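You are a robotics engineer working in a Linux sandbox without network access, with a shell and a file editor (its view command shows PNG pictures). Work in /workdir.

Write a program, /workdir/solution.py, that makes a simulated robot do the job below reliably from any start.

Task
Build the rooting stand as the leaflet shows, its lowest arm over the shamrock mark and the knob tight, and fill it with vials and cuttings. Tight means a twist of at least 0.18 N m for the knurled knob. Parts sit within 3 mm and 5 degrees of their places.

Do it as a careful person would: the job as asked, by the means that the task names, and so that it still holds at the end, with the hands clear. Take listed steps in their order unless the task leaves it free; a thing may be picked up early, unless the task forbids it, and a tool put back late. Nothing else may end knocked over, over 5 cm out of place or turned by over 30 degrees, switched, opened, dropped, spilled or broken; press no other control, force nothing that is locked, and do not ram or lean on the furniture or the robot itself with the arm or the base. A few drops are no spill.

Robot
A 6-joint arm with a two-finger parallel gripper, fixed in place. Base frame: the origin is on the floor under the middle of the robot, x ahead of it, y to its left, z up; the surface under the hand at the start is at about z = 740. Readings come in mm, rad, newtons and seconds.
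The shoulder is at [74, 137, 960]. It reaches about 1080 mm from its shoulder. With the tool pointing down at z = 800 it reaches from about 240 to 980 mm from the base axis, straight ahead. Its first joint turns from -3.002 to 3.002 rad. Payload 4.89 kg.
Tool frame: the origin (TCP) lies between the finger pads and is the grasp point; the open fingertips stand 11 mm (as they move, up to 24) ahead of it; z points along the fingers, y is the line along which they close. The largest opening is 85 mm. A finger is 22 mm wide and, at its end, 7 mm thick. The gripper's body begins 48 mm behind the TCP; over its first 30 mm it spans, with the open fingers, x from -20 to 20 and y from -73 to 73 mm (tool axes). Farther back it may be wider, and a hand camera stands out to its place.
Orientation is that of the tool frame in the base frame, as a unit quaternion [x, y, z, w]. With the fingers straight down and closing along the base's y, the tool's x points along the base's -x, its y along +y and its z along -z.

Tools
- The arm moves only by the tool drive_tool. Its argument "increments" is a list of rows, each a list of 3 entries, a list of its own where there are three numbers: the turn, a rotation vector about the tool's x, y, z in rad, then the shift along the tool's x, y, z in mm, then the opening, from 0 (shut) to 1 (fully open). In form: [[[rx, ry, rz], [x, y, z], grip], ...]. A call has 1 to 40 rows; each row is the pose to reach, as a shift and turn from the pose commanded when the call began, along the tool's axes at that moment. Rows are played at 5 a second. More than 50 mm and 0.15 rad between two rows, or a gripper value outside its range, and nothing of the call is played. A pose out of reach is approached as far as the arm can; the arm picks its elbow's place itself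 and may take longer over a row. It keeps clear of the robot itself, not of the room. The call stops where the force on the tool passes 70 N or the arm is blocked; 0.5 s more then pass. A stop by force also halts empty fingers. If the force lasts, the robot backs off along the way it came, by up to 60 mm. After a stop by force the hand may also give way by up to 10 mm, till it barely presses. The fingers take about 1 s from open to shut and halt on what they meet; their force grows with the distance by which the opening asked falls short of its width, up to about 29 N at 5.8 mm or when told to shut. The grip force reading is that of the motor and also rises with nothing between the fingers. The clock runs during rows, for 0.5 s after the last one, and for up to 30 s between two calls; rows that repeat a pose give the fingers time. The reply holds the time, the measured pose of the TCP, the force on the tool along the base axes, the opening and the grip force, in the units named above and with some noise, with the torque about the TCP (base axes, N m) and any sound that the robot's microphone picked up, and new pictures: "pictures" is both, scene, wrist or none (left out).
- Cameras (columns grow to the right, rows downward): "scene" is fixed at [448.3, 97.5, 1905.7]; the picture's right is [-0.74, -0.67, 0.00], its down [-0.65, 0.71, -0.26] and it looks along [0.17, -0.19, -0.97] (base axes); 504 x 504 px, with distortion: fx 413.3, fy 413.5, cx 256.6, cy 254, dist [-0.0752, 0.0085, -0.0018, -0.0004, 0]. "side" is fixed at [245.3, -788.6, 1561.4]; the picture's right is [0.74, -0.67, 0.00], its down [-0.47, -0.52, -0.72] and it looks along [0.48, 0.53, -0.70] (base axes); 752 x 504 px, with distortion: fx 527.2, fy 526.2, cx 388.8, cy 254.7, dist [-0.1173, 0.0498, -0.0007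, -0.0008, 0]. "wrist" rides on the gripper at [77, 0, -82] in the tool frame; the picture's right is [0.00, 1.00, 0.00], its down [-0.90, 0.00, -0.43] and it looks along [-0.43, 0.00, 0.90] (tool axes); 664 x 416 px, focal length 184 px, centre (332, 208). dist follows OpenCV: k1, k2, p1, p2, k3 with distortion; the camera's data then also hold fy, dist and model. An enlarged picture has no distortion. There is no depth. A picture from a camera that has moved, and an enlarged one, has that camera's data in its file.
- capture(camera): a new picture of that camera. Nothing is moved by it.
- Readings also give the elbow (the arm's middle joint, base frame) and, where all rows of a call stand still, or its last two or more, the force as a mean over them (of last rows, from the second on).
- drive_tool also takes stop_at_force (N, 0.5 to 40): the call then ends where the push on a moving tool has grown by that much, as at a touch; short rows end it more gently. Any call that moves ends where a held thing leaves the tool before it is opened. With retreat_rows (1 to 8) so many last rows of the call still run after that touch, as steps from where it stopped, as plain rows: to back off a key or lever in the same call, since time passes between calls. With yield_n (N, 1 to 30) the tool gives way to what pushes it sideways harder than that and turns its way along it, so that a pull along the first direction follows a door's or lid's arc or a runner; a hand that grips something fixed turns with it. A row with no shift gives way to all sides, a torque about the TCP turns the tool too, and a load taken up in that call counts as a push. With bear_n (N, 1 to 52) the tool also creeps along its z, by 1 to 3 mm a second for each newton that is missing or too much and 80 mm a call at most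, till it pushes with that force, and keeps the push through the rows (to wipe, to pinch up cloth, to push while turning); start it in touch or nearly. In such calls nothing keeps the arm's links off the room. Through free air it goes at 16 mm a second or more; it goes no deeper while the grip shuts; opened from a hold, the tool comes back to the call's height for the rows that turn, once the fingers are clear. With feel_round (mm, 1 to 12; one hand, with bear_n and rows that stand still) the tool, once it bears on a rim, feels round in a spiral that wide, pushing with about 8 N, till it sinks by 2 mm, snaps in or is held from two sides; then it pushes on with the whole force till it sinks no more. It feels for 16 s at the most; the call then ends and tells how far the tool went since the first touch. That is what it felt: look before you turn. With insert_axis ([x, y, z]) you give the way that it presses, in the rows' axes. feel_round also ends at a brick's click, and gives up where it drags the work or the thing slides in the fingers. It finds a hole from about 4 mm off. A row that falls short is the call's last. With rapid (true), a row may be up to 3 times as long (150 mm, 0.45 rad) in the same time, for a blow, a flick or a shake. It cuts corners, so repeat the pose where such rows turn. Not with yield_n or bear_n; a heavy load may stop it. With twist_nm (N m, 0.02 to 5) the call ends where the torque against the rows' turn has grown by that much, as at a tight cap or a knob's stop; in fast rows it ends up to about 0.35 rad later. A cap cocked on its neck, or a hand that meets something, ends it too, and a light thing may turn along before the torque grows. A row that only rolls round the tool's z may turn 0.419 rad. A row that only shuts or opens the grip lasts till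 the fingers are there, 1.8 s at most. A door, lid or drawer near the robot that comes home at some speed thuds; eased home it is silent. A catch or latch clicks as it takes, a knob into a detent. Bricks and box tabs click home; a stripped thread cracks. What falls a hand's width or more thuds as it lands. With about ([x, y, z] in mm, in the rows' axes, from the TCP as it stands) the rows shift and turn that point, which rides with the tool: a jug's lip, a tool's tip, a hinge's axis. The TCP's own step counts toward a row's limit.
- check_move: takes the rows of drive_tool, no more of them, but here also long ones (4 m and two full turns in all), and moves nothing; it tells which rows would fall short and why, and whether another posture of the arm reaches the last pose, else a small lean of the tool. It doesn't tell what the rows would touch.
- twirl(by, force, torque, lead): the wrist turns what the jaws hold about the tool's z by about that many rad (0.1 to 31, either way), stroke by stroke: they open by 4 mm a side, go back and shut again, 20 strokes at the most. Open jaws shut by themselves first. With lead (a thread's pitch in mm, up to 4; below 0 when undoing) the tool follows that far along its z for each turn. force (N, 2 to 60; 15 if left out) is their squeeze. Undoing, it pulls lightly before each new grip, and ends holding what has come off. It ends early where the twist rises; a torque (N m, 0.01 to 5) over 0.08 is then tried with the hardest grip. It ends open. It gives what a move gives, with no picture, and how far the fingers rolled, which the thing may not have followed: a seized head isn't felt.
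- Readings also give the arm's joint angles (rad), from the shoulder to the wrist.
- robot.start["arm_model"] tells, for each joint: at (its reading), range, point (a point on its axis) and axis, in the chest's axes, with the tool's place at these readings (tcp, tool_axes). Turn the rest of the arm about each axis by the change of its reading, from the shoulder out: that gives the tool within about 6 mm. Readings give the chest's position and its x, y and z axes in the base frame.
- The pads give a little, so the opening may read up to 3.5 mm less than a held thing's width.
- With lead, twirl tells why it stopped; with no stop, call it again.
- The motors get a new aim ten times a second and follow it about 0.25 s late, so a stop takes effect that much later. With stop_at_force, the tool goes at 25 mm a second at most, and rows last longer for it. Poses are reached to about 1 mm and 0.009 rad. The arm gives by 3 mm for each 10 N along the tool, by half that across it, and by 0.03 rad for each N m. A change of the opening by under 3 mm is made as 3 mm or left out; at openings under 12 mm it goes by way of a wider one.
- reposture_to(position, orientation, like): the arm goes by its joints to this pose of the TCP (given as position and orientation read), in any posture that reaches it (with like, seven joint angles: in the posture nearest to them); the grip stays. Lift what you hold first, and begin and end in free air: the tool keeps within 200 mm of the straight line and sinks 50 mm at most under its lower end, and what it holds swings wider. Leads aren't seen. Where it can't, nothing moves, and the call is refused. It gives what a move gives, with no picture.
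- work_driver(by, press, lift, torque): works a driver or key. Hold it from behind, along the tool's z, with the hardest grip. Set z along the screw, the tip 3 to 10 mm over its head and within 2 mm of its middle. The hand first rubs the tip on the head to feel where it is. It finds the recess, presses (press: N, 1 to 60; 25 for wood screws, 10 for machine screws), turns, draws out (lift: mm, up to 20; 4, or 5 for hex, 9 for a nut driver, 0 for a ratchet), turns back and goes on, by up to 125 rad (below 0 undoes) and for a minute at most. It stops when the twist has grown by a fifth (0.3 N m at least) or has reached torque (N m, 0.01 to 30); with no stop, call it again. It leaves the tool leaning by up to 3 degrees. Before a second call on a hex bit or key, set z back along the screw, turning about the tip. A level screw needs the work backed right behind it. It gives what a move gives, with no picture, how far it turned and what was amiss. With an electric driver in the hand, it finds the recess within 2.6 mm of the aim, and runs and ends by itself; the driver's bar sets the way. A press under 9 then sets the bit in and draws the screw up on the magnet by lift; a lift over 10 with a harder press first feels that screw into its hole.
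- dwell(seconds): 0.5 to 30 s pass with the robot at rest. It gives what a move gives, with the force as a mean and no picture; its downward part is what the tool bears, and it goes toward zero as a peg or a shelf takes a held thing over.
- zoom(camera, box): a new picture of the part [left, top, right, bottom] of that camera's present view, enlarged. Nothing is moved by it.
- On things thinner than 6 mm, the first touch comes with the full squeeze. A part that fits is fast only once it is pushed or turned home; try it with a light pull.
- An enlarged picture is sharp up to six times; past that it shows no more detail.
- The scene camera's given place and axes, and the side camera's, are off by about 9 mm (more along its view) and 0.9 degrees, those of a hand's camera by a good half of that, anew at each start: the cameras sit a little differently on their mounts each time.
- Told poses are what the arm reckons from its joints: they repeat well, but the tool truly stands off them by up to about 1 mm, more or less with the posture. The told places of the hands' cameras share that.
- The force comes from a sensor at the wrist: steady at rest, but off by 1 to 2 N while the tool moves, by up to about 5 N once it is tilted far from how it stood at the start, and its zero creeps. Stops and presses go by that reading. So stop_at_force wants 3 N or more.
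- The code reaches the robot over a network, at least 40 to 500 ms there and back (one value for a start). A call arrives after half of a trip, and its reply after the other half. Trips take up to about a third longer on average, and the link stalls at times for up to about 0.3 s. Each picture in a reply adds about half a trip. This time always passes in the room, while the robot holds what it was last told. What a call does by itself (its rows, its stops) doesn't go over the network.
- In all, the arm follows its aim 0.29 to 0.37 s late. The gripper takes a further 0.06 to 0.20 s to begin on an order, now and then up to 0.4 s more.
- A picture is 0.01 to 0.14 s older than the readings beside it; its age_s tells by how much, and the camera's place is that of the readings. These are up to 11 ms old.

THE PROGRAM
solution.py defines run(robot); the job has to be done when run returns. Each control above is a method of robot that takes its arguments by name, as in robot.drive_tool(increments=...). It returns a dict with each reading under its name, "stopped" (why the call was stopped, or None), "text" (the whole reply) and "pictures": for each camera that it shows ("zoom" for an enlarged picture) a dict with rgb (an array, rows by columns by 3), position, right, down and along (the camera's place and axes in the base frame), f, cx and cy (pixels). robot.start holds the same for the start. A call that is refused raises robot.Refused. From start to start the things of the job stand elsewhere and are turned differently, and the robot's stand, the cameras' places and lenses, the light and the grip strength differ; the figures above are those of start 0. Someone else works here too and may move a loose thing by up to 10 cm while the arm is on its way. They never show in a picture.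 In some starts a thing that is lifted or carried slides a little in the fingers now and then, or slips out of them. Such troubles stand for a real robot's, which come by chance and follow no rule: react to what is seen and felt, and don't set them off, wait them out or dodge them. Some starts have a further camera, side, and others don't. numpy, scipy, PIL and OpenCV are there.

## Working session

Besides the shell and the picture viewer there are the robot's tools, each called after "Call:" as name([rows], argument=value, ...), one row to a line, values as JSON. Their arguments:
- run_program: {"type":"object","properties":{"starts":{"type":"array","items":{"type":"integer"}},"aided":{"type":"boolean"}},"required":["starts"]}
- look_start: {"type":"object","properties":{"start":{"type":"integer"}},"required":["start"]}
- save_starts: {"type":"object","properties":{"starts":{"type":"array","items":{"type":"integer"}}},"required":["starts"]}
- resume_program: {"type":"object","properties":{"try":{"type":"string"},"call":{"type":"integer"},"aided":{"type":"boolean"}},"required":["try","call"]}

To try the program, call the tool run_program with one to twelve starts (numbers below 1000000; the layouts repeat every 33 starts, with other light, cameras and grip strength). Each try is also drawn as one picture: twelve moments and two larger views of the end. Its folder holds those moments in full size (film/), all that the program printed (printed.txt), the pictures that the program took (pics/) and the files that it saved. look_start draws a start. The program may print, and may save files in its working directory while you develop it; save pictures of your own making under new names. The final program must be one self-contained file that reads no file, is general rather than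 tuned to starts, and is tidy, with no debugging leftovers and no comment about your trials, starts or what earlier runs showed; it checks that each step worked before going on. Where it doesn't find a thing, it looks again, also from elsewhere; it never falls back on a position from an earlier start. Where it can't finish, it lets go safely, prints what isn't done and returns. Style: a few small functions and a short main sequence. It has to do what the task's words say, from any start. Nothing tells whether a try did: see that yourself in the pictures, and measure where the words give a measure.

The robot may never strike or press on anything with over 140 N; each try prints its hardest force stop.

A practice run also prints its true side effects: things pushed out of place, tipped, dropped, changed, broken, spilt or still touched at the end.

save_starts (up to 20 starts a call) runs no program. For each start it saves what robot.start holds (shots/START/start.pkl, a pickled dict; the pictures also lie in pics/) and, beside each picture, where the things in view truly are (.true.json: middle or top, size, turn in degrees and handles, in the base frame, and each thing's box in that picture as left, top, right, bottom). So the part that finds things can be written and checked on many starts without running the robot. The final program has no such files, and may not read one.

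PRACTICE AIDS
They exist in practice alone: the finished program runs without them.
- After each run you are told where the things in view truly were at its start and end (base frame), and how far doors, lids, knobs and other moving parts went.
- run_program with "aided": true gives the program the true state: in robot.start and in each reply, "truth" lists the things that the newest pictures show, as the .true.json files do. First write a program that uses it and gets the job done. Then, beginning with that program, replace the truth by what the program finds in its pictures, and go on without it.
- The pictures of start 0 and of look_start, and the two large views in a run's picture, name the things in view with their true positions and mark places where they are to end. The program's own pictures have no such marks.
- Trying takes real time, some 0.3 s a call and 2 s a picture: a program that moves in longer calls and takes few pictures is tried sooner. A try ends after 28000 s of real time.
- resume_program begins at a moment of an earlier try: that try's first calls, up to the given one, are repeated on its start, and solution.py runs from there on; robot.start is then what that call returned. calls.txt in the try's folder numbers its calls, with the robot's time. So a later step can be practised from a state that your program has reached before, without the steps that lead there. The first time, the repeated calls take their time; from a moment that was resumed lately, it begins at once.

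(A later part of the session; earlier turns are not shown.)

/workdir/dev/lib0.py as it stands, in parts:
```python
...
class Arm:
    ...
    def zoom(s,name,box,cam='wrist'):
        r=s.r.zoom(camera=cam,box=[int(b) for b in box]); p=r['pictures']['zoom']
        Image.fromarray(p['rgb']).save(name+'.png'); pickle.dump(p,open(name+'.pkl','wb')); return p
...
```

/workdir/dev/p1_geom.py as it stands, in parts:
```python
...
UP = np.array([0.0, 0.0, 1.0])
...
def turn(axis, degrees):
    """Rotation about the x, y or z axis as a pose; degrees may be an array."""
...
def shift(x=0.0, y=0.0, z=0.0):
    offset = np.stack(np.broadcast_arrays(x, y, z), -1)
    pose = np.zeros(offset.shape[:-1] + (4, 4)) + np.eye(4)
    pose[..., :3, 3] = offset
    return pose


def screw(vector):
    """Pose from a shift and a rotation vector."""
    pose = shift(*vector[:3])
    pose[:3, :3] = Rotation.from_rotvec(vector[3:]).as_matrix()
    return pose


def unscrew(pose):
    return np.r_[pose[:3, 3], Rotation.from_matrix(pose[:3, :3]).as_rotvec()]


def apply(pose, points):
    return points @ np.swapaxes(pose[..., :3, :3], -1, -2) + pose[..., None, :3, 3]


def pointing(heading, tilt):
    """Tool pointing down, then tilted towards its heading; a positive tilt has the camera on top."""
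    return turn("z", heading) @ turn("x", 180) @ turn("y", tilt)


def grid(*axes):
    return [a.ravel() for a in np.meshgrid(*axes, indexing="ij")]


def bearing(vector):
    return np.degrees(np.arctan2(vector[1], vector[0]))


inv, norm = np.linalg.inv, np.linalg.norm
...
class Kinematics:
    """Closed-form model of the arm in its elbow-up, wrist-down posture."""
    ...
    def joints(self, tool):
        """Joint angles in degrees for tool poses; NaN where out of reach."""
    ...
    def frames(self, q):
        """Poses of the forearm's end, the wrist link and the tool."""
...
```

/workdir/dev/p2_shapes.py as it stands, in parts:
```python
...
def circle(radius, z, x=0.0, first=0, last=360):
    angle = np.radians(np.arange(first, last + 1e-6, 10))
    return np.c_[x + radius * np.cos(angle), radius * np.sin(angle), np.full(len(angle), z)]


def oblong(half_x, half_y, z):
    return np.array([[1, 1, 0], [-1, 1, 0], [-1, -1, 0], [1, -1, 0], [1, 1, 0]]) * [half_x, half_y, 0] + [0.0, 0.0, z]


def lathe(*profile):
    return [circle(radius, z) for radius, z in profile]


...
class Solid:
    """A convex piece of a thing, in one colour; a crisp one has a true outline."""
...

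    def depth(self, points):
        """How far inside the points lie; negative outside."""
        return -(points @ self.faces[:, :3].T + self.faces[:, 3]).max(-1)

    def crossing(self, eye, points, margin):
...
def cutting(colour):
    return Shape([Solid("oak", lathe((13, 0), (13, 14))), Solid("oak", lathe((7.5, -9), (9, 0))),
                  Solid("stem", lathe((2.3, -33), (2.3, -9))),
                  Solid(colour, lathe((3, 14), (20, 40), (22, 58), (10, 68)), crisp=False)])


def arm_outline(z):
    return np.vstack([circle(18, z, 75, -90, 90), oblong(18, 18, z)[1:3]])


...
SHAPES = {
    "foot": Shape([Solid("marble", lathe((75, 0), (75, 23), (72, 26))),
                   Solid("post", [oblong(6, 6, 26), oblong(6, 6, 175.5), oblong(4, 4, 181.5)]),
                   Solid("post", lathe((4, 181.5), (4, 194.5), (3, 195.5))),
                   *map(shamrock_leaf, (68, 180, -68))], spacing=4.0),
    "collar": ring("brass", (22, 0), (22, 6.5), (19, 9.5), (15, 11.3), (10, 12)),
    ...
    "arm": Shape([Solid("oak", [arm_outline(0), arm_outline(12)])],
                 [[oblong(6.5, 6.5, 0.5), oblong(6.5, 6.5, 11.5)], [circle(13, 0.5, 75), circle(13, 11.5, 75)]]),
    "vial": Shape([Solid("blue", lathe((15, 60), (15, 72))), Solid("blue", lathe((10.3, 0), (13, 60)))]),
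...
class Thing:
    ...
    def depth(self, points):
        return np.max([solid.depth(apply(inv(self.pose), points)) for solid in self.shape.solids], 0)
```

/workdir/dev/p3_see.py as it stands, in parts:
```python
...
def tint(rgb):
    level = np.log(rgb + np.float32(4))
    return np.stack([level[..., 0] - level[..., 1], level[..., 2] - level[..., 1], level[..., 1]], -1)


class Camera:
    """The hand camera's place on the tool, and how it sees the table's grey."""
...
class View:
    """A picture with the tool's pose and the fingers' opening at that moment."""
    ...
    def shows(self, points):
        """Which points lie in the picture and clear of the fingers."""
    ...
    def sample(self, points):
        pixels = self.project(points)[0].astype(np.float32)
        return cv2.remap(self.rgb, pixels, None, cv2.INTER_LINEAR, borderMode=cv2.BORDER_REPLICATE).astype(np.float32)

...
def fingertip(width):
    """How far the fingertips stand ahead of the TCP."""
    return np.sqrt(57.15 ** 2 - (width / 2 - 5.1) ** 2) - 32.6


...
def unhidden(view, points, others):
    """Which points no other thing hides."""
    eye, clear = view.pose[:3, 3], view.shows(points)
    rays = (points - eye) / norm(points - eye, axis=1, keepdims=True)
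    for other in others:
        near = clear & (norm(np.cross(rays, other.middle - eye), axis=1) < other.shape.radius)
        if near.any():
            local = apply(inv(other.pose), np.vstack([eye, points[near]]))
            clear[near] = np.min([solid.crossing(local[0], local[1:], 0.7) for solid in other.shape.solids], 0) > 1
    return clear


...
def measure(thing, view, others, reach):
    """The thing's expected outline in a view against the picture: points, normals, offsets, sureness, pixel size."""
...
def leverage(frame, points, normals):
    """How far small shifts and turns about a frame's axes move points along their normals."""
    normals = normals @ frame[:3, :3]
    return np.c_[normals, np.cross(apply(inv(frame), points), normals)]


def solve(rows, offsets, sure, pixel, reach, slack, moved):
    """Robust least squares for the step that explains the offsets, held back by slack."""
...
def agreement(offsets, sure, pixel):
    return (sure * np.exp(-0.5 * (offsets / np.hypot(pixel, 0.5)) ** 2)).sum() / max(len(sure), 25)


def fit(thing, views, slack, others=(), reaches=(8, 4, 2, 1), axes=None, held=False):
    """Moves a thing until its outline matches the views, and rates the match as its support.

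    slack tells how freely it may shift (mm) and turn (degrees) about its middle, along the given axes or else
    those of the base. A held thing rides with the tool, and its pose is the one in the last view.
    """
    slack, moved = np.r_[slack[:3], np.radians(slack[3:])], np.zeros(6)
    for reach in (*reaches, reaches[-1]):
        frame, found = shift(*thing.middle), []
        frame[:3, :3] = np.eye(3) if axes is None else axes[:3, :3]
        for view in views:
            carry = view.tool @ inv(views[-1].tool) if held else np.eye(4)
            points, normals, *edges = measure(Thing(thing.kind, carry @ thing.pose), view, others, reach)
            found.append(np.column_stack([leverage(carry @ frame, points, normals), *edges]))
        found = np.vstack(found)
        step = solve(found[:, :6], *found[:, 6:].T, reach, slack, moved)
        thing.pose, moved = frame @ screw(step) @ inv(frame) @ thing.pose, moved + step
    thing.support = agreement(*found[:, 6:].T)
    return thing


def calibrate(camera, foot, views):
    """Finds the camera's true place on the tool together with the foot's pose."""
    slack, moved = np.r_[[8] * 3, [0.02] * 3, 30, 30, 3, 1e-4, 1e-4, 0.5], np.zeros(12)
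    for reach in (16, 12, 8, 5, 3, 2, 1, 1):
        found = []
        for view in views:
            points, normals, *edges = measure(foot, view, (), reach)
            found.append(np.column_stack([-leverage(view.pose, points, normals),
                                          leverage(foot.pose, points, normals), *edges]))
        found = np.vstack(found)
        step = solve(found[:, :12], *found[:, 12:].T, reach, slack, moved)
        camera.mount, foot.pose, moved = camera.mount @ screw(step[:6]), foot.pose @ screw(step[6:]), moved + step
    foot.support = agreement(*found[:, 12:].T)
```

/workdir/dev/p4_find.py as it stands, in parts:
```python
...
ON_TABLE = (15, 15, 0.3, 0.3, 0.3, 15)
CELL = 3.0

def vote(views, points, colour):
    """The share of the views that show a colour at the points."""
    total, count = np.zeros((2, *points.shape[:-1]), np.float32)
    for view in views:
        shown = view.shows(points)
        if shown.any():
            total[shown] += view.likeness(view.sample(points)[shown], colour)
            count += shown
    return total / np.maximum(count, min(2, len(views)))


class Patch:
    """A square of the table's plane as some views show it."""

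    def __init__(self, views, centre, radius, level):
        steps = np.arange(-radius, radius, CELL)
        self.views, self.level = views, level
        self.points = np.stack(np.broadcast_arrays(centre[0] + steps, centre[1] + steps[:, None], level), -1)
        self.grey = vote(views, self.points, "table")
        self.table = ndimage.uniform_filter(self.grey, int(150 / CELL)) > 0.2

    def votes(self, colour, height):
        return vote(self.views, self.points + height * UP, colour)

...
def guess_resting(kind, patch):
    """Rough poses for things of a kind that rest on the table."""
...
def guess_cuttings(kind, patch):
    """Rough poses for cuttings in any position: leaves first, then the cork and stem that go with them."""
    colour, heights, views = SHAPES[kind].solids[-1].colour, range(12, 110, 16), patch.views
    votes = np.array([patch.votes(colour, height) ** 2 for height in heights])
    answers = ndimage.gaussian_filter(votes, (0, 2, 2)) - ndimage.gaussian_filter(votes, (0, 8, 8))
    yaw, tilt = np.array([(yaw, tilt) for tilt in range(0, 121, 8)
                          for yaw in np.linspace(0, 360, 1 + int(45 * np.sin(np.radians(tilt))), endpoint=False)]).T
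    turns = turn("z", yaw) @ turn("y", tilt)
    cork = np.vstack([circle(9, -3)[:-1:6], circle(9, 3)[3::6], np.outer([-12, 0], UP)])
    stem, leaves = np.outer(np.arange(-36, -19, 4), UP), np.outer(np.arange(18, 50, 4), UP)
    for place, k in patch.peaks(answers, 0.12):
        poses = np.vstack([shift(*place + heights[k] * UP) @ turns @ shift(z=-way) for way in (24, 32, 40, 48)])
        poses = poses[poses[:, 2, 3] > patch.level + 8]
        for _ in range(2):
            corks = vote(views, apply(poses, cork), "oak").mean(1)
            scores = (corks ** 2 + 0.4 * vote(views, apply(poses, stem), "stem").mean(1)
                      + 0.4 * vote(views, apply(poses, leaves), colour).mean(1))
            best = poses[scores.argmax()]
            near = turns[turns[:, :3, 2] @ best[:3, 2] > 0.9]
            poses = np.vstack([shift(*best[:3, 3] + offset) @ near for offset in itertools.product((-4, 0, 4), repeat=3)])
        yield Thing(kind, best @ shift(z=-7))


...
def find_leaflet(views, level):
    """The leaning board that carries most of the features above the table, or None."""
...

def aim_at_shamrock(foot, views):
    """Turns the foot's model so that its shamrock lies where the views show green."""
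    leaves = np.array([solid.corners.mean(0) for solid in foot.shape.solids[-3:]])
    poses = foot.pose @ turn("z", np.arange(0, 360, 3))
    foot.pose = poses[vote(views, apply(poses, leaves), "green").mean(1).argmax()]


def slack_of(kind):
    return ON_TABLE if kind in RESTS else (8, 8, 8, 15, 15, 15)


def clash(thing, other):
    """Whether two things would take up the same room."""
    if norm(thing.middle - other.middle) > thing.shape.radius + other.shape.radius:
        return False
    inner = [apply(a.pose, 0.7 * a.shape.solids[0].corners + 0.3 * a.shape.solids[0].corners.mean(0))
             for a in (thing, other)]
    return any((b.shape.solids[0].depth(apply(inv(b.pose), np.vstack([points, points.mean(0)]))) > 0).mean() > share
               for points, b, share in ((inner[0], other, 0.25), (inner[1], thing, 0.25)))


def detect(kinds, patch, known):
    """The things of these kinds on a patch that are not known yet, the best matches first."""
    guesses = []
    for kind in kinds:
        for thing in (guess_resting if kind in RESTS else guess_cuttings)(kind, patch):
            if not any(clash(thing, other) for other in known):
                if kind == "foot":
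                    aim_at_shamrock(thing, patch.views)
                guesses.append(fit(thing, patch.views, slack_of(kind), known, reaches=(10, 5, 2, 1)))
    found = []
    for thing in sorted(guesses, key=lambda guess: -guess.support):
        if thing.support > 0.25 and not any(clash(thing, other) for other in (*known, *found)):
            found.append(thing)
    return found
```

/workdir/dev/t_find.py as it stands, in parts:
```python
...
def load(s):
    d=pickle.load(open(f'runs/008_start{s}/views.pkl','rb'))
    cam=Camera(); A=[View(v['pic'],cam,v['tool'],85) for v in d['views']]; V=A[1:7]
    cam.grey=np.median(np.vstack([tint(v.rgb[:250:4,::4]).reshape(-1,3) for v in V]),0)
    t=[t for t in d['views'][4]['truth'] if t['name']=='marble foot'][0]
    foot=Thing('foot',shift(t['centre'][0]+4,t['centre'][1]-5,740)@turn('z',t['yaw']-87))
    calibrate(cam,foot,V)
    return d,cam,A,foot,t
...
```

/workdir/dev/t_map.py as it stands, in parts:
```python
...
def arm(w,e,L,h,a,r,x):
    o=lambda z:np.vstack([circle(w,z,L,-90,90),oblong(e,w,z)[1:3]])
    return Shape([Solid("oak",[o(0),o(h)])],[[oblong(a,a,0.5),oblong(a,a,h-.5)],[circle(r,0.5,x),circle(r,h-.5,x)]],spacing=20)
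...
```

View /workdir/pics/a.png

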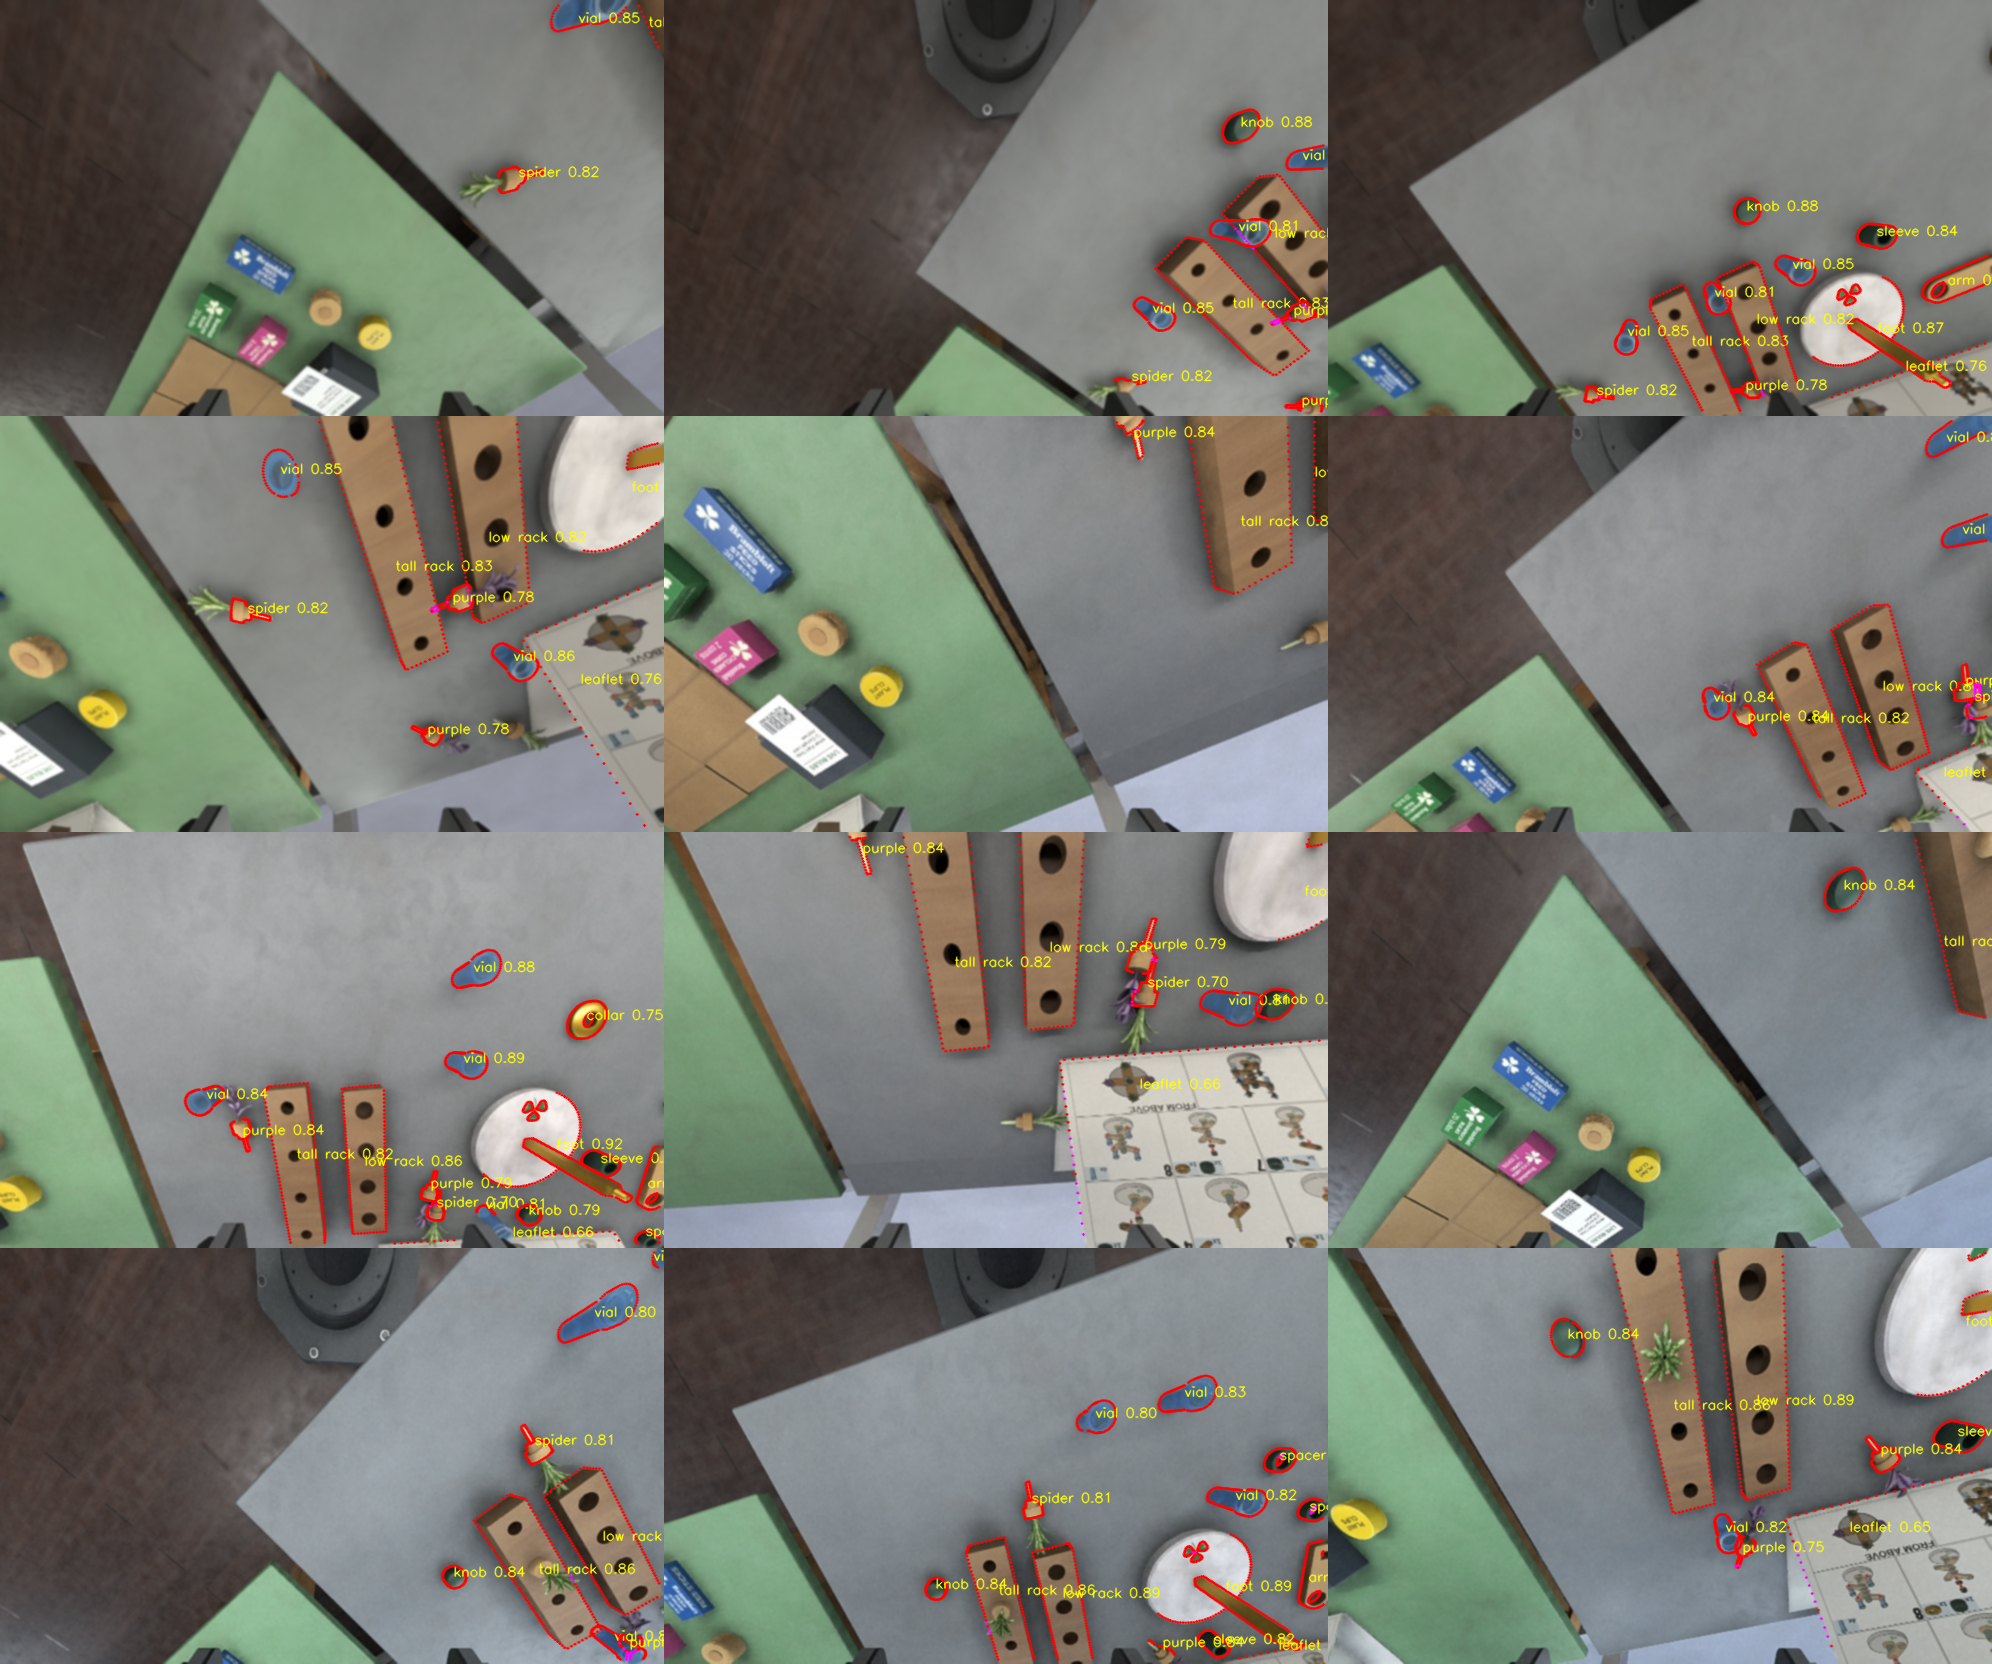

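```bash
cd /workdir && python3 - <<'E'
s=open('dev/p2_shapes.py').read()
s=s.replace('''Solid("oak", lathe((13, 0), (13, 14))), Solid("oak", lathe((7.5, -9), (9, 0))),
                  Solid("stem", lathe((2.3, -33), (2.3, -9))),''','''Solid("oak", lathe((13, 0), (13, 13.5))), Solid("oak", lathe((7, -11), (9.2, 0))),
                  Solid("stem", lathe((2, -33), (2, -11))),''')
s=s.replace('circle(18, z, 75, -90, 90), oblong(18, 18, z)[1:3]','circle(17.7, z, 75, -90, 90), oblong(17.6, 17.7, z)[1:3]').replace('circle(13, 0.5, 75), circle(13, 11.5, 75)','circle(12.8, 0.5, 75), circle(12.8, 11.5, 75)')
s=s.replace('''    def depth(self, points):
        return np.max([solid.depth(apply(inv(self.pose), points)) for solid in self.shape.solids], 0)
''','''    def depth(self, points):
        """How far inside the thing's main solid the points lie."""
        return self.shape.solids[0].depth(apply(inv(self.pose), points))
''')
open('dev/p2_shapes.py','w').write(s)

s=open('dev/p3_see.py').read()
s=s.replace('''    rays = (points - eye) / norm(points - eye, axis=1, keepdims=True)
    for other in others:
        near = clear & (norm(np.cross(rays, other.middle - eye), axis=1) < other.shape.radius)
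''','''    for other in others:
        rays, towards = points[clear] - eye, other.middle - eye
        near = clear.copy()
        near[clear] = (rays @ towards) ** 2 > (towards @ towards - other.shape.radius ** 2) * (rays ** 2).sum(1)
''')
a=s.index('def fit('); b=s.index('def calibrate')
s=s[:a]+'''def fit(thing, views, slack, others=(), reaches=(8, 4, 2, 1), riders=(), held=False):
    """Moves a thing, and what rides on it, until the outlines match the views; the match is its support.

    slack tells how freely it may shift (mm) and turn (degrees) about its middle, along the base's axes.
    For a held thing these are the tool's axes, and its pose is the one in the last view.
    """
    slack, moved, group = np.r_[slack[:3], np.radians(slack[3:])], np.zeros(6), (thing, *riders)
    for reach in (*reaches, reaches[-1]):
        frame, found = shift(*thing.middle), []
        if held:
            frame[:3, :3] = views[-1].tool[:3, :3]
        for view, part in itertools.product(views, group):
            carry = view.tool @ inv(views[-1].tool) if held else np.eye(4)
            screens = [other for other in dict.fromkeys((*others, *group)) if other is not part]
            points, normals, *edges = measure(Thing(part.kind, carry @ part.pose), view, screens, reach)
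            found.append(np.column_stack([leverage(carry @ frame, points, normals), *edges]))
        found = np.vstack(found)
        step = solve(found[:, :6], *found[:, 6:].T, reach, slack, moved)
        moved += step
        for part in group:
            part.pose = frame @ screw(step) @ inv(frame) @ part.pose
    thing.support = agreement(*found[:, 6:].T)
    return thing


'''+s[b:]
open('dev/p3_see.py','w').write(s)

s=open('dev/p4_find.py').read()
s=s.replace('''def vote(views, points, colour):''','''def vote(views, points, colour, screens=()):''').replace('''        shown = view.shows(points)
        if shown.any():
            total''','''        shown = unhidden(view, points, screens)
        if shown.any():
            total''')
s=s.replace('''    def __init__(self, views, centre, radius, level):
        steps = np.arange(-radius, radius, CELL)
        self.views, self.level = views, level''','''    def __init__(self, views, centre, radius, level, screens=()):
        steps = np.arange(-radius, radius, CELL)
        self.views, self.level, self.screens = views, level, screens''')
s=s.replace('vote(views, self.points, "table")','vote(views, self.points, "table", screens)').replace('self.points + height * UP, colour)','self.points + height * UP, colour, self.screens)')
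s=s.replace('vote(views, apply(poses, cork), "oak")','vote(views, apply(poses, cork), "oak", patch.screens)').replace('vote(views, apply(poses, stem), "stem")','vote(views, apply(poses, stem), "stem", patch.screens)').replace('vote(views, apply(poses, leaves), colour)','vote(views, apply(poses, leaves), colour, patch.screens)')
a=s.index('def aim_at_shamrock'); b=s.index('def slack_of')
s=s[:a]+'''def find_foot(patch, stand=()):
    """The foot's best match on a patch; stand is the foot as last seen, with the parts on it."""
    marks = [("green", [solid.corners.mean(0) for solid in SHAPES["foot"].solids[-3:]])]
    marks += [("oak", apply(inv(stand[0].pose) @ part.pose, np.outer((30, 40, 50), (1, 0, 0)) + 12 * UP))
              for part in stand if part.kind == "arm"]
    feet = []
    for foot in guess_resting("foot", patch):
        poses = foot.pose @ turn("z", np.arange(0, 360, 3))
        scores = sum(vote(patch.views, apply(poses, np.array(points)), colour).mean(1) for colour, points in marks)
        foot.pose = poses[scores.argmax()]
        riders = [Thing(part.kind, foot.pose @ inv(stand[0].pose) @ part.pose) for part in stand[1:]]
        feet.append(fit(foot, patch.views, ON_TABLE, patch.screens, (12, 8, 4, 2, 1), riders))
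    return max(feet, key=lambda foot: foot.support, default=None)


'''+s[b:]
a=s.index('def clash'); b=s.index('def detect')
s=s[:a]+'''def clash(thing, other):
    """Whether two things would take up the same room."""
    if norm(thing.middle - other.middle) > thing.shape.radius + other.shape.radius:
        return False
    for first, second in ((thing, other), (other, thing)):
        corners = first.shape.solids[0].corners
        if (second.depth(apply(first.pose, (corners + corners.mean(0)) / 2)) > 0.5).mean() > 0.15:
            return True
    return False


'''+s[b:]
s=s.replace('''                if kind == "foot":
                    aim_at_shamrock(thing, patch.views)
''','').replace('thing.support > 0.25 and','thing.support > 0.45 and')
open('dev/p4_find.py','w').write(s)
E
cat > dev/p5_hand.py <<'E'


# ---------------------------------------------------------------- moving

OPEN = 85.0


class Setback(Exception):
    """A step went wrong in a way that a fresh look and another try may mend."""


def line(start, end, step):
    """Poses on the straight way to end, no more than step mm apart."""
    move = unscrew(inv(start) @ end)
    count = int(max(norm(move[:3]) / step, norm(move[3:]) * 330 / step)) + 1
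    return [start @ screw(move * k / count) for k in range(1, count + 1)]


def hand_spheres(opening):
    """The hand as spheres (x, y, z, radius) in the tool frame, with a little to spare except at the pads."""
    tip, half = fingertip(opening), opening / 2
    finger = [(x, half + 3.5, tip - back, 3.5) for x in (-8, 0, 8) for back in (3, 9, 16, 23, 30)]
    finger += [(x, half + out, tip - back, 8) for x in (-7, 7) for out, back in ((8, 30), (9, 40), (17, 44), (24, 52))]
    finger += [(x, half * share + 12, tip * share - 77 + 32 * share, 9) for x in (-12, 12) for share in (0.3, 0.6, 0.85)]
    finger += [(0, 0.6 * half + 38, 0.5 * tip - 58, 16), (0, 58, -70 - half / 3, 16), (0, 36, -82, 22)]
    body = [(0, 0, z, 42) for z in (-105, -130, -155)] + [(0, 0, z, 54) for z in (-190, -228, -262)]
    body += [(80, 0, -90, 25), (52, 0, -106, 22)] + [(-47, y, z, 20) for y in (-8, 8) for z in (-77, -103)]
    return np.array(finger + [(x, -y, z, r) for x, y, z, r in finger] + body)


FOREARM = np.array([(0, 7, z, 58) for z in range(-360, 1, 40)] + [(0, 55, 0, 56), (0, -15, 0, 56)]
                   + [(0, y, -392, 75) for y in (0, 70, 140)])
WRIST = np.array([(-15, 0, 0, 55), (25, 0, 0, 55), (60, 0, 0, 50), (0, -40, 0, 54)])


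class Hand:
    """The robot's controls in terms of tool poses."""

    def __init__(self, robot):
        self.robot, self.arm, self.camera = robot, Kinematics(robot.start), Camera()
        self.opening, self.load = OPEN, None
        self.note(robot.start)
        self.aim = self.pose

    def note(self, reply):
        self.pose = shift(*reply["position"])
        self.pose[:3, :3] = Rotation.from_quat(reply["orientation"]).as_matrix()
        self.width, self.force = reply["width"], np.array(reply["force"])
        return reply

    def play(self, poses, **options):
        """Drives through poses; returns why it was stopped, or None."""
        for first in range(0, len(poses), 40):
            moves = [unscrew(inv(self.aim) @ pose) for pose in poses[first:first + 40]]
            rows = [[move[3:].tolist(), move[:3].tolist(), self.opening / OPEN] for move in moves]
            reply = self.note(self.robot.drive_tool(increments=rows, **options))
            self.aim = self.aim @ screw(moves[-1])
            miss = unscrew(inv(self.aim) @ self.pose)
            trace("play", len(rows), options, reply["position"], "miss", miss[:3], np.degrees(miss[3:]), "F", self.force, "w", self.width, "t", reply["clock"], reply["stopped"])  # dev
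            astray = norm(miss[:3]) > 4 or norm(miss[3:]) > 0.03
            if reply["stopped"] or astray:
                self.aim = self.pose
            if self.load is not None and self.width < 0.5 * HOLDS[self.load.kind].width:
                self.load = None
                raise Setback("it slipped out")
            if reply["stopped"] or astray:
                return reply["stopped"] or "fell short"
        return None

    def move(self, *poses, step=30):
        """Straight moves through free air."""
        path = [pose for start, end in zip((self.aim, *poses), poses) for pose in line(start, end, step)]
        if self.play(path + path[-1:]):
            raise Setback("the way was blocked")

    def feel(self, pose, step, force):
        """A straight move that ends at a touch; returns whether it did."""
        return bool(self.play(line(self.aim, pose, step), stop_at_force=force))

    def set_fingers(self, opening):
        self.opening = opening
        self.play([self.aim] * 2)

    def shoot(self, centre=None, radius=None):
        """A view of a ball of some radius, or else of all that lies ahead of the fingers."""
        box = np.array([132.0, 0, 532, 250])
        if centre is not None:
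            local = apply(inv(self.pose @ self.camera.mount), centre)[0]
            distance, focal = norm(local), self.robot.start["pictures"]["wrist"]["f"]
            half = np.clip(focal * radius * distance / max(local[2], 1) ** 2, 35, 208) * np.array([664 / 416, 1])
            middle = np.clip(focal * local[:2] / max(local[2], 1) + (332, 208), half, (664, 416) - half)
            box = np.r_[middle - half, middle + half]
        picture = self.robot.zoom(camera="wrist", box=box.tolist())["pictures"]["zoom"]
        keep(picture, self)  # dev
        return View(picture, self.camera, self.pose, self.width)


class Room:
    """The free room among some things, above a floor."""

    def __init__(self, arm, things, floor):
        self.arm, self.floor = arm, floor
        self.tree = cKDTree(np.vstack([thing.cloud for thing in things] + [np.zeros((1, 3))]))

    def gaps(self, tools, opening, load=None):
        """For tool poses: the least gap (negative where blocked or out of reach), and how crowded it is."""
        angles, hand = self.arm.joints(tools), hand_spheres(opening)
        if load is not None:
            points = np.unique((load.cloud / 8).round(), axis=0) * 8
            hand = np.vstack([hand, np.insert(points, 3, 5, axis=1)])
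        low = (apply(tools, hand[:, :3])[..., 2] - hand[:, 3]).min(-1) - self.floor
        least, crowd = np.where(np.isnan(angles[..., 0]), -99, low), np.zeros(low.shape)
        free = least > 0
        if free.any():
            parts = (FOREARM, WRIST, hand)
            centres = np.hstack([apply(frame, part[:, :3]) for frame, part in zip(self.arm.frames(angles[free]), parts)])
            gaps = self.tree.query(centres, distance_upper_bound=110)[0] - np.vstack(parts)[:, 3]
            least[free] = np.minimum(low[free], gaps.min(1))
            crowd[free] = (np.clip(1 - gaps / 15, 0, 2) ** 2).sum(1)
        return least, crowd

    def swing(self, start, end, step):
        """Poses on the way that the joints take, no more than step mm apart."""
        ends = self.arm.joints(np.array([start, end]))
        if np.isnan(ends).any():
            return np.array(line(start, end, step))
        poses = self.arm.frames(np.linspace(*ends, 200))[2]
        moves = inv(poses[:-1]) @ poses[1:]
        way = np.maximum(norm(moves[:, :3, 3], axis=1), 330 * Rotation.from_matrix(moves[:, :3, :3]).magnitude())
        way = np.r_[0, np.cumsum(way + 1e-9)]
        shares = np.interp(np.linspace(0, way[-1], int(way[-1] / step) + 2), way, np.linspace(0, 1, 200))[1:]
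        return self.arm.frames(ends[0] + np.outer(shares, ends[1] - ends[0]))[2]

    def route(self, start, end, opening, load, headroom):
        """Way points from start to end that keep well clear, crossing no lower than headroom."""
        def lifted(pose, height):
            rise = max(height - pose[2, 3], 0)
            inward = (self.arm.shoulder - pose[:3, 3]) * (1, 1, 0)
            options = [shift(*rise * UP + share * inward) @ pose for share in (0, 0.05, 0.1, 0.2, 0.3)]
            return next((option for option in options if not np.isnan(self.arm.joints(option)).any()), pose)

        best, best_gap = None, 0
        wanted = min(25, 0.9 * self.gaps(np.array([start, end]), opening, load)[0].min())
        for height in range(int(headroom), int(headroom) + 400, 50):
            stops = [start, lifted(start, height), lifted(end, height), end]
            path = np.vstack([self.swing(a, b, 10) for a, b in zip(stops, stops[1:])])
            gaps = self.gaps(path, opening, load)[0]
            away = np.minimum(*(norm(path[:, :3, 3] - pose[:3, 3], axis=1) for pose in (start, end)))
            gap = (gaps - np.minimum(25, wanted + 0.1 * away)).min()
            if gap >= 0:
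                return stops
            if gaps[away > 15].min(initial=99) > best_gap:
                best, best_gap = stops, gaps[away > 15].min(initial=99)
        if best is None:
            raise Setback("there is no free way")
        return best
E
cat > dev/p6_bench.py <<'E'


# ---------------------------------------------------------------- keeping track of the table

RACKS = ("tall rack", "low rack")
PARTS = ("arm", "collar", "washer", "sleeve", "spacer", "knob", "vial")
CUTTINGS = ("spider", "purple")
LEAFLET_TOP = 260


class Bench:
    """What is known of the table: the stand (foot first), the loose things and the leaflet."""

    def __init__(self, hand):
        self.hand, self.level, self.stand, self.loose, self.boards = hand, 740.0, [], [], None

    @property
    def things(self):
        return [*self.stand, *self.loose, *(self.boards or ())]

    def room(self, without=None):
        floor = self.level + (LEAFLET_TOP if self.boards is None else 0)
        return Room(self.hand.arm, [thing for thing in self.things if thing is not without], floor)

    def travel(self, pose):
        """Goes to a pose over the things on the table."""
        hand, room = self.hand, self.room()
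        opening = hand.opening if hand.load is None else hand.width
        far = norm(pose[:2, 3] - hand.aim[:2, 3]) > 80
        stops = room.route(hand.aim, pose, opening, hand.load, self.level + (150 if far else 0))
        path = [pose for start, end in zip(stops, stops[1:]) for pose in room.swing(start, end, 45)]
        if hand.play(path + path[-1:]):
            raise Setback("the way was blocked")

    def polar(self, azimuth, radius, height):
        return shift(*self.hand.arm.shoulder[:2], self.level + height) @ turn("z", azimuth) @ shift(radius)

    def visit(self, poses, centre=None, radius=None):
        """Views from those of the poses that can be reached."""
        views = []
        for pose in poses:
            if self.room().gaps(pose[None], self.hand.opening)[0] > 5:
                self.travel(pose)
                views.append(self.hand.shoot(centre, radius))
        return views

    def survey_views(self):
        rings = ((480, 180, 0, (-60, -20, 20, 60)), (720, 180, -5, (56, 28, 0, -28, -56)),
                 (800, 20, 10, (-38, -19, 0, 19, 38)))
        return self.visit([self.polar(self.facing + azimuth, radius, 370) @ pointing(heading, tilt)
                           for radius, heading, tilt, azimuths in rings for azimuth in azimuths])

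    def round_views(self, centre, distance, radius, angles):
        """Views of a centre, with the camera aimed at it from several headings and tilts."""
        azimuth = bearing(centre - self.hand.arm.shoulder)
        poses = []
        for heading, tilt in angles:
            lens = pointing(azimuth + heading, tilt) @ self.hand.camera.mount
            lens[:3, 3] = centre - distance * lens[:3, 2]
            poses.append(lens @ inv(self.hand.camera.mount))
        return self.visit(poses, centre, radius)

    def learn_grey(self, views, centre):
        points = centre + np.insert(np.stack(grid(*[np.arange(-250, 250, 8.0)] * 2), -1), 2, 0, axis=1)[None]
        self.hand.camera.grey = np.median(np.vstack([tint(view.sample(points))[view.shows(points)] for view in views]), 0)

    def get_bearings(self):
        """Finds the table, the foot and the camera's true place, then maps everything."""
        hand = self.hand
        hand.set_fingers(OPEN)
        under = np.r_[hand.pose[:2, 3], self.level]
        self.facing = bearing(under - hand.arm.shoulder)
        self.travel(self.polar(self.facing, 480, 450) @ pointing(180, 0))
        views = [hand.shoot(under, 2000)]
        self.learn_grey(views, under)
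        patch = Patch(views, under, 700, self.level)
        near = norm(patch.points[..., :2] - hand.arm.shoulder[:2], axis=-1) < 750
        self.facing = bearing(patch.points[near & (patch.grey > 0.9)].mean(0) - hand.arm.shoulder)
        views = self.survey_views()
        self.centre = self.polar(self.facing, 600, 0)[:3, 3]
        foot = find_foot(Patch(views, self.centre, 600, self.level))
        if foot is None:
            raise Setback("the foot is not to be seen")
        close = self.round_views(foot.middle, 335, 125, ((60, 45), (90, 0), (135, -5), (180, 0), (270, 0), (300, 45)))
        self.learn_grey(close, foot.pose[:3, 3])
        foot = find_foot(Patch(close, foot.middle, 220, self.level)) or foot
        calibrate(hand.camera, foot, close)
        trace("calibrated", foot.support, foot.pose[:3, 3], unscrew(inv(Camera().mount) @ hand.camera.mount), "facing", self.facing)  # dev
        if foot.support < 0.65:
            raise Setback("the foot's pictures do not agree")
        self.level, self.stand = foot.pose[2, 3], [foot]
        self.boards = [board for board in [find_leaflet(views + close, self.level)] if board]
        self.map(views + close, self.centre, 720)

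    def map(self, views, centre, radius):
        """Replaces what is known of the loose things within a square."""
        self.loose = [thing for thing in self.loose if abs(thing.middle - centre)[:2].max() > radius - 50]
        patch = Patch(views, centre, radius, self.level, self.boards)
        for kinds in (RACKS, PARTS, CUTTINGS):
            self.loose += detect(kinds, patch, self.things)
        if radius > 500:
            self.spots = patch.points[::10, ::10][ndimage.minimum_filter(patch.grey, 45)[::10, ::10] > 0.5]
        trace("map", [(thing.kind, round(thing.support, 2)) for thing in self.things])  # dev
E
cat > dev/p0_dev.py <<'E'
import pickle, time
_LOG = open('trace.txt', 'w'); _KEPT = []; _T0 = time.time()
def _fmt(x):
    import numpy as np
    if isinstance(x, np.ndarray): return str(np.round(x, 2).tolist())
    if isinstance(x, (float, np.floating)): return '%.2f' % x
    if isinstance(x, (list, tuple)): return '[' + ' '.join(map(_fmt, x)) + ']'
    return str(x)
def trace(*a):
    _LOG.write('%4d ' % (time.time() - _T0) + ' '.join(map(_fmt, a)) + '\n'); _LOG.flush()
def keep(picture, hand):
    import cv2
    d = dict(picture); d['rgb'] = cv2.imencode('.png', picture['rgb'])[1]
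    b = globals().get('_BENCH'); n = len(_KEPT); _KEPT.append(0)
    st = None if b is None else dict(level=b.level, stand=[(t.kind, t.pose) for t in b.stand], loose=[(t.kind, t.pose) for t in b.loose], boards=[(t.kind, t.pose) for t in b.boards or ()])
    with open('views.pkl', 'ab') as f:
        pickle.dump(dict(n=n, pic=d, tool=hand.pose, width=hand.width, mount=hand.camera.mount, grey=hand.camera.grey, load=hand.load and (hand.load.kind, hand.load.pose), state=st), f)
    trace('view', n)
E
cat > dev/main_survey.py <<'E'
def run(robot):
    global _BENCH
    _BENCH = bench = Bench(Hand(robot))
    bench.get_bearings()
    bench.hand.shoot()
    pickle.dump(dict(spots=bench.spots, facing=bench.facing, start={k: v for k, v in robot.start.items() if k != 'pictures'}), open('bench.pkl', 'wb'))
    from collections import Counter
    print(dict(Counter(t.kind for t in bench.things)), 'min support %.2f' % min(t.support for t in bench.loose))
E
cat dev/p0_dev.py dev/p1_geom.py dev/p2_shapes.py dev/p3_see.py dev/p4_find.py dev/p5_hand.py dev/p6_bench.py dev/main_survey.py > solution.py; python3 -c "
import ast;ast.parse(open('solution.py').read())"; python3 dev/t_map.py 16 2>&1 | grep -v guess | head
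```

```text
16 41s purple:0.85 spider:0.85 spider:0.79 purple:0.76
spider [ 13.16  12.78  13.5    7.25   8.71 -10.27   1.73 -32.89] +- [0.49 0.47 0.61 1.19 1.21 0.81 0.26 1.1 ] support 0.84
arm [17.26 17.2  75.02 12.58  6.63 12.7  74.8 ] +- [0.14 0.47 0.5  0.32 0.29 0.23 0.5 ] support 0.80
```

Call:
run_program(starts=[12])

```text
start 12: the program ran to its end; ended at 98 s after 44 calls; force stops 0; side effects: none; picture: runs/009_start12/film.png
truly, at the start (base frame, mm): marble foot middle [635.0, 230.0, 838.0], turned -90.0 degrees; foot collar middle [478.0, 289.0, 746.0], turned 166.0 degrees; long sleeve middle [681.0, 351.0, 760.0], turned -73.0 degrees; oak arm middle [352.0, 525.0, 746.0], turned 107.0 degrees; spacer ring middle [597.0, 447.0, 748.0], turned -61.0 degrees; oak arm middle [724.0, 466.0, 746.0], turned 3.0 degrees; spacer ring middle [848.0, 489.0, 748.0], turned -152.0 degrees; oak arm middle [575.0, 678.0, 746.0], turned 168.0 degrees; spacer ring middle [573.0, 536.0, 748.0], turned 157.0 degrees; oak arm middle [926.0, 550.0, 746.0], turned 5.0 degrees; top washer middle [726.0, 696.0, 744.0], turned -21.0 degrees; blue vial middle [415.0, 121.0, 776.0], turned -118.0 degrees; spider plantlet middle [764.0, 105.0, 753.0], turned -99.0 degrees; blue vial middle [766.0, 191.0, 776.0], turned 145.0 degrees; purple cutting middle [567.0, -189.0, 756.0], turned 89.0 degrees; blue vial middle [528.0, -220.0, 776.0], turned 46.0 degrees
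truly, at the end (base frame, mm): marble foot middle [635.0, 230.0, 838.0], turned -90.0 degrees; foot collar middle [478.0, 289.0, 746.0], turned 166.0 degrees; long sleeve middle [681.0, 351.0, 760.0], turned -73.0 degrees; oak arm middle [352.0, 525.0, 746.0], turned 107.0 degrees; spacer ring middle [597.0, 447.0, 748.0], turned -61.0 degrees; oak arm middle [724.0, 466.0, 746.0], turned 3.0 degrees; spacer ring middle [848.0, 489.0, 748.0], turned -152.0 degrees; oak arm middle [575.0, 678.0, 746.0], turned 168.0 degrees; spacer ring middle [573.0, 536.0, 748.0], turned 157.0 degrees; oak arm middle [926.0, 550.0, 746.0], turned 5.0 degrees; top washer middle [726.0, 696.0, 744.0], turned -21.0 degrees; blue vial middle [415.0, 121.0, 776.0], turned -118.0 degrees; spider plantlet middle [764.0, 105.0, 753.0], turned -99.0 degrees; blue vial middle [766.0, 191.0, 776.0], turned 145.0 degrees; purple cutting middle [567.0, -189.0, 756.0], turned 89.0 degrees; blue vial middle [528.0, -220.0, 776.0], turned 46.0 degrees
{'foot': 1, 'low rack': 1, 'tall rack': 1, 'vial': 4, 'knob': 1, 'arm': 4, 'sleeve': 1, 'collar': 1, 'washer': 1, 'spacer': 3, 'spider': 2, 'purple': 2, 'leaflet': 1} min support 0.63
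```

```bash
cd /workdir && cut -c1-330 runs/009_start12/trace.txt | grep -v ' view ' | tail -32
```

```text
   1 play 2 {} [634.40 36.80 1061.30] miss [0.0, -0.3, 0.0] [0.0, -0.0, 0.0] F [-0.1, 0.2, 0.1] w 85.10 t 1.10 None
   1 play 7 {} [539.20 30.40 1190.30] miss [-0.16, -0.32, -0.3] [-0.23, -0.01, 0.22] F [0.6, -0.2, -0.5] w 85.10 t 3.30 None
   4 play 13 {} [398.90 -339.90 1110.70] miss [-0.06, -0.21, -0.7] [0.11, -0.04, -0.04] F [0.4, 0.0, 0.2] w 85.10 t 7.00 None
   5 play 11 {} [538.00 -42.30 1109.80] miss [0.12, -0.01, 0.2] [-0.11, 0.12, -0.14] F [0.0, -0.7, 0.0] w 85.10 t 10.10 None
   7 play 11 {} [453.90 274.60 1109.80] miss [-0.11, -0.51, 0.2] [0.07, 0.14, -0.09] F [0.5, -0.4, 0.4] w 85.10 t 13.20 None
   9 play 11 {} [184.60 463.30 1109.80] miss [0.33, 0.1, 0.2] [-0.18, -0.14, -0.11] F [0.5, -0.7, 0.2] w 85.10 t 16.20 None
  11 play 9 {} [295.30 680.40 1110.10] miss [0.15, -0.14, -0.11] [0.13, -0.12, 0.08] F [-0.1, -0.3, 0.3] w 85.10 t 19.00 None
  12 play 11 {} [587.60 490.20 1109.90] miss [-0.1, -0.53, 0.11] [-0.17, 0.13, 0.08] F [-0.3, 0.1, 0.3] w 85.10 t 22.10 None
  14 play 11 {} [755.80 185.10 1110.10] miss [0.02, -0.54, -0.1] [-0.04, 0.03, -0.01] F [-0.1, -0.3, 0.6] w 85.10 t 25.20 None
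  16 play 11 {} [761.20 -163.30 1109.80] miss [0.03, -0.62, 0.2] [0.14, 0.25, -0.2] F [-0.1, 0.2, 0.0] w 85.10 t 28.30 None
  17 play 11 {} [602.70 -473.10 1109.30] miss [0.03, -0.23, 0.7] [0.07, -0.04, -0.07] F [-0.1, 0.2, 0.0] w 85.10 t 31.40 None
  20 play 22 {} [795.90 -313.70 1109.80] miss [-0.15, 0.35, 0.18] [0.14, -0.25, 0.05] F [-0.9, -0.9, 0.3] w 85.10 t 36.70 None
  21 play 9 {} [857.90 -57.10 1109.40] miss [-0.31, 0.41, 0.56] [0.02, -0.27, 0.13] F [-0.4, -1.1, 0.8] w 85.10 t 39.40 None
  23 play 9 {} [832.60 205.90 1109.30] miss [-0.62, 0.06, 0.6] [0.03, -0.24, 0.25] F [0.1, -1.6, 0.8] w 85.10 t 42.10 None
  24 play 9 {} [723.30 446.40 1109.10] miss [-0.64, -0.21, 0.8] [-0.05, 0.01, -0.18] F [0.6, -1.2, 1.3] w 85.10 t 44.80 None
  26 play 9 {} [541.70 638.50 1109.20] miss [-0.23, -0.5, 0.77] [0.05, 0.17, 0.0] F [0.8, -1.3, 1.3] w 85.10 t 47.50 None
  30 play 15 {} [617.80 130.20 1041.20] miss [-0.25, -0.29, 0.3] [-0.03, 0.24, 0.17] F [1.6, -1.1, 3.2] w 85.10 t 52.60 None
  31 play 11 {} [606.00 299.80 1057.80] miss [-0.02, -0.3, 0.71] [0.06, 0.1, -0.05] F [0.5, -0.1, 0.5] w 85.10 t 55.80 None
  33 play 9 {} [551.60 270.40 1051.20] miss [0.53, -0.43, 0.54] [0.17, -0.06, 0.04] F [0.7, -0.5, 0.2] w 85.10 t 58.50 None
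  34 play 9 {} [569.60 211.40 1058.00] miss [0.29, -0.19, 0.51] [-0.04, 0.22, 0.17] F [0.0, -0.3, 0.1] w 85.10 t 61.20 None
  36 play 15 {} [657.80 175.40 1057.80] miss [-0.27, 0.15, 0.71] [-0.25, 0.03, 0.11] F [-0.4, -0.1, 0.0] w 85.10 t 65.10 None
  38 play 11 {} [546.00 303.50 1041.50] miss [-0.15, 0.06, -0.02] [-0.07, -0.14, 0.01] F [-2.9, -1.4, -1.1] w 85.10 t 68.20 None
  40 calibrated 0.86 [635.1, 230.59, 740.41] [-8.29, 3.35, -3.73, -0.0, -0.0, 0.0] facing 14.93
  90 map [[foot 0.86] [low rack 0.83] [tall rack 0.79] [vial 0.85] [vial 0.81] [vial 0.78] [knob 0.77] [vial 0.74] [arm 0.74] [sleeve 0.74] [arm 0.73] [collar 0.72] [washer 0.70] [arm 0.70] [spacer 0.69] [spacer 0.67] [spacer 0.67] [arm 0.63] [spider 0.82] [purple 0.81] [purple 0.72] [spider 0.68] [leaflet 0.62]]
```

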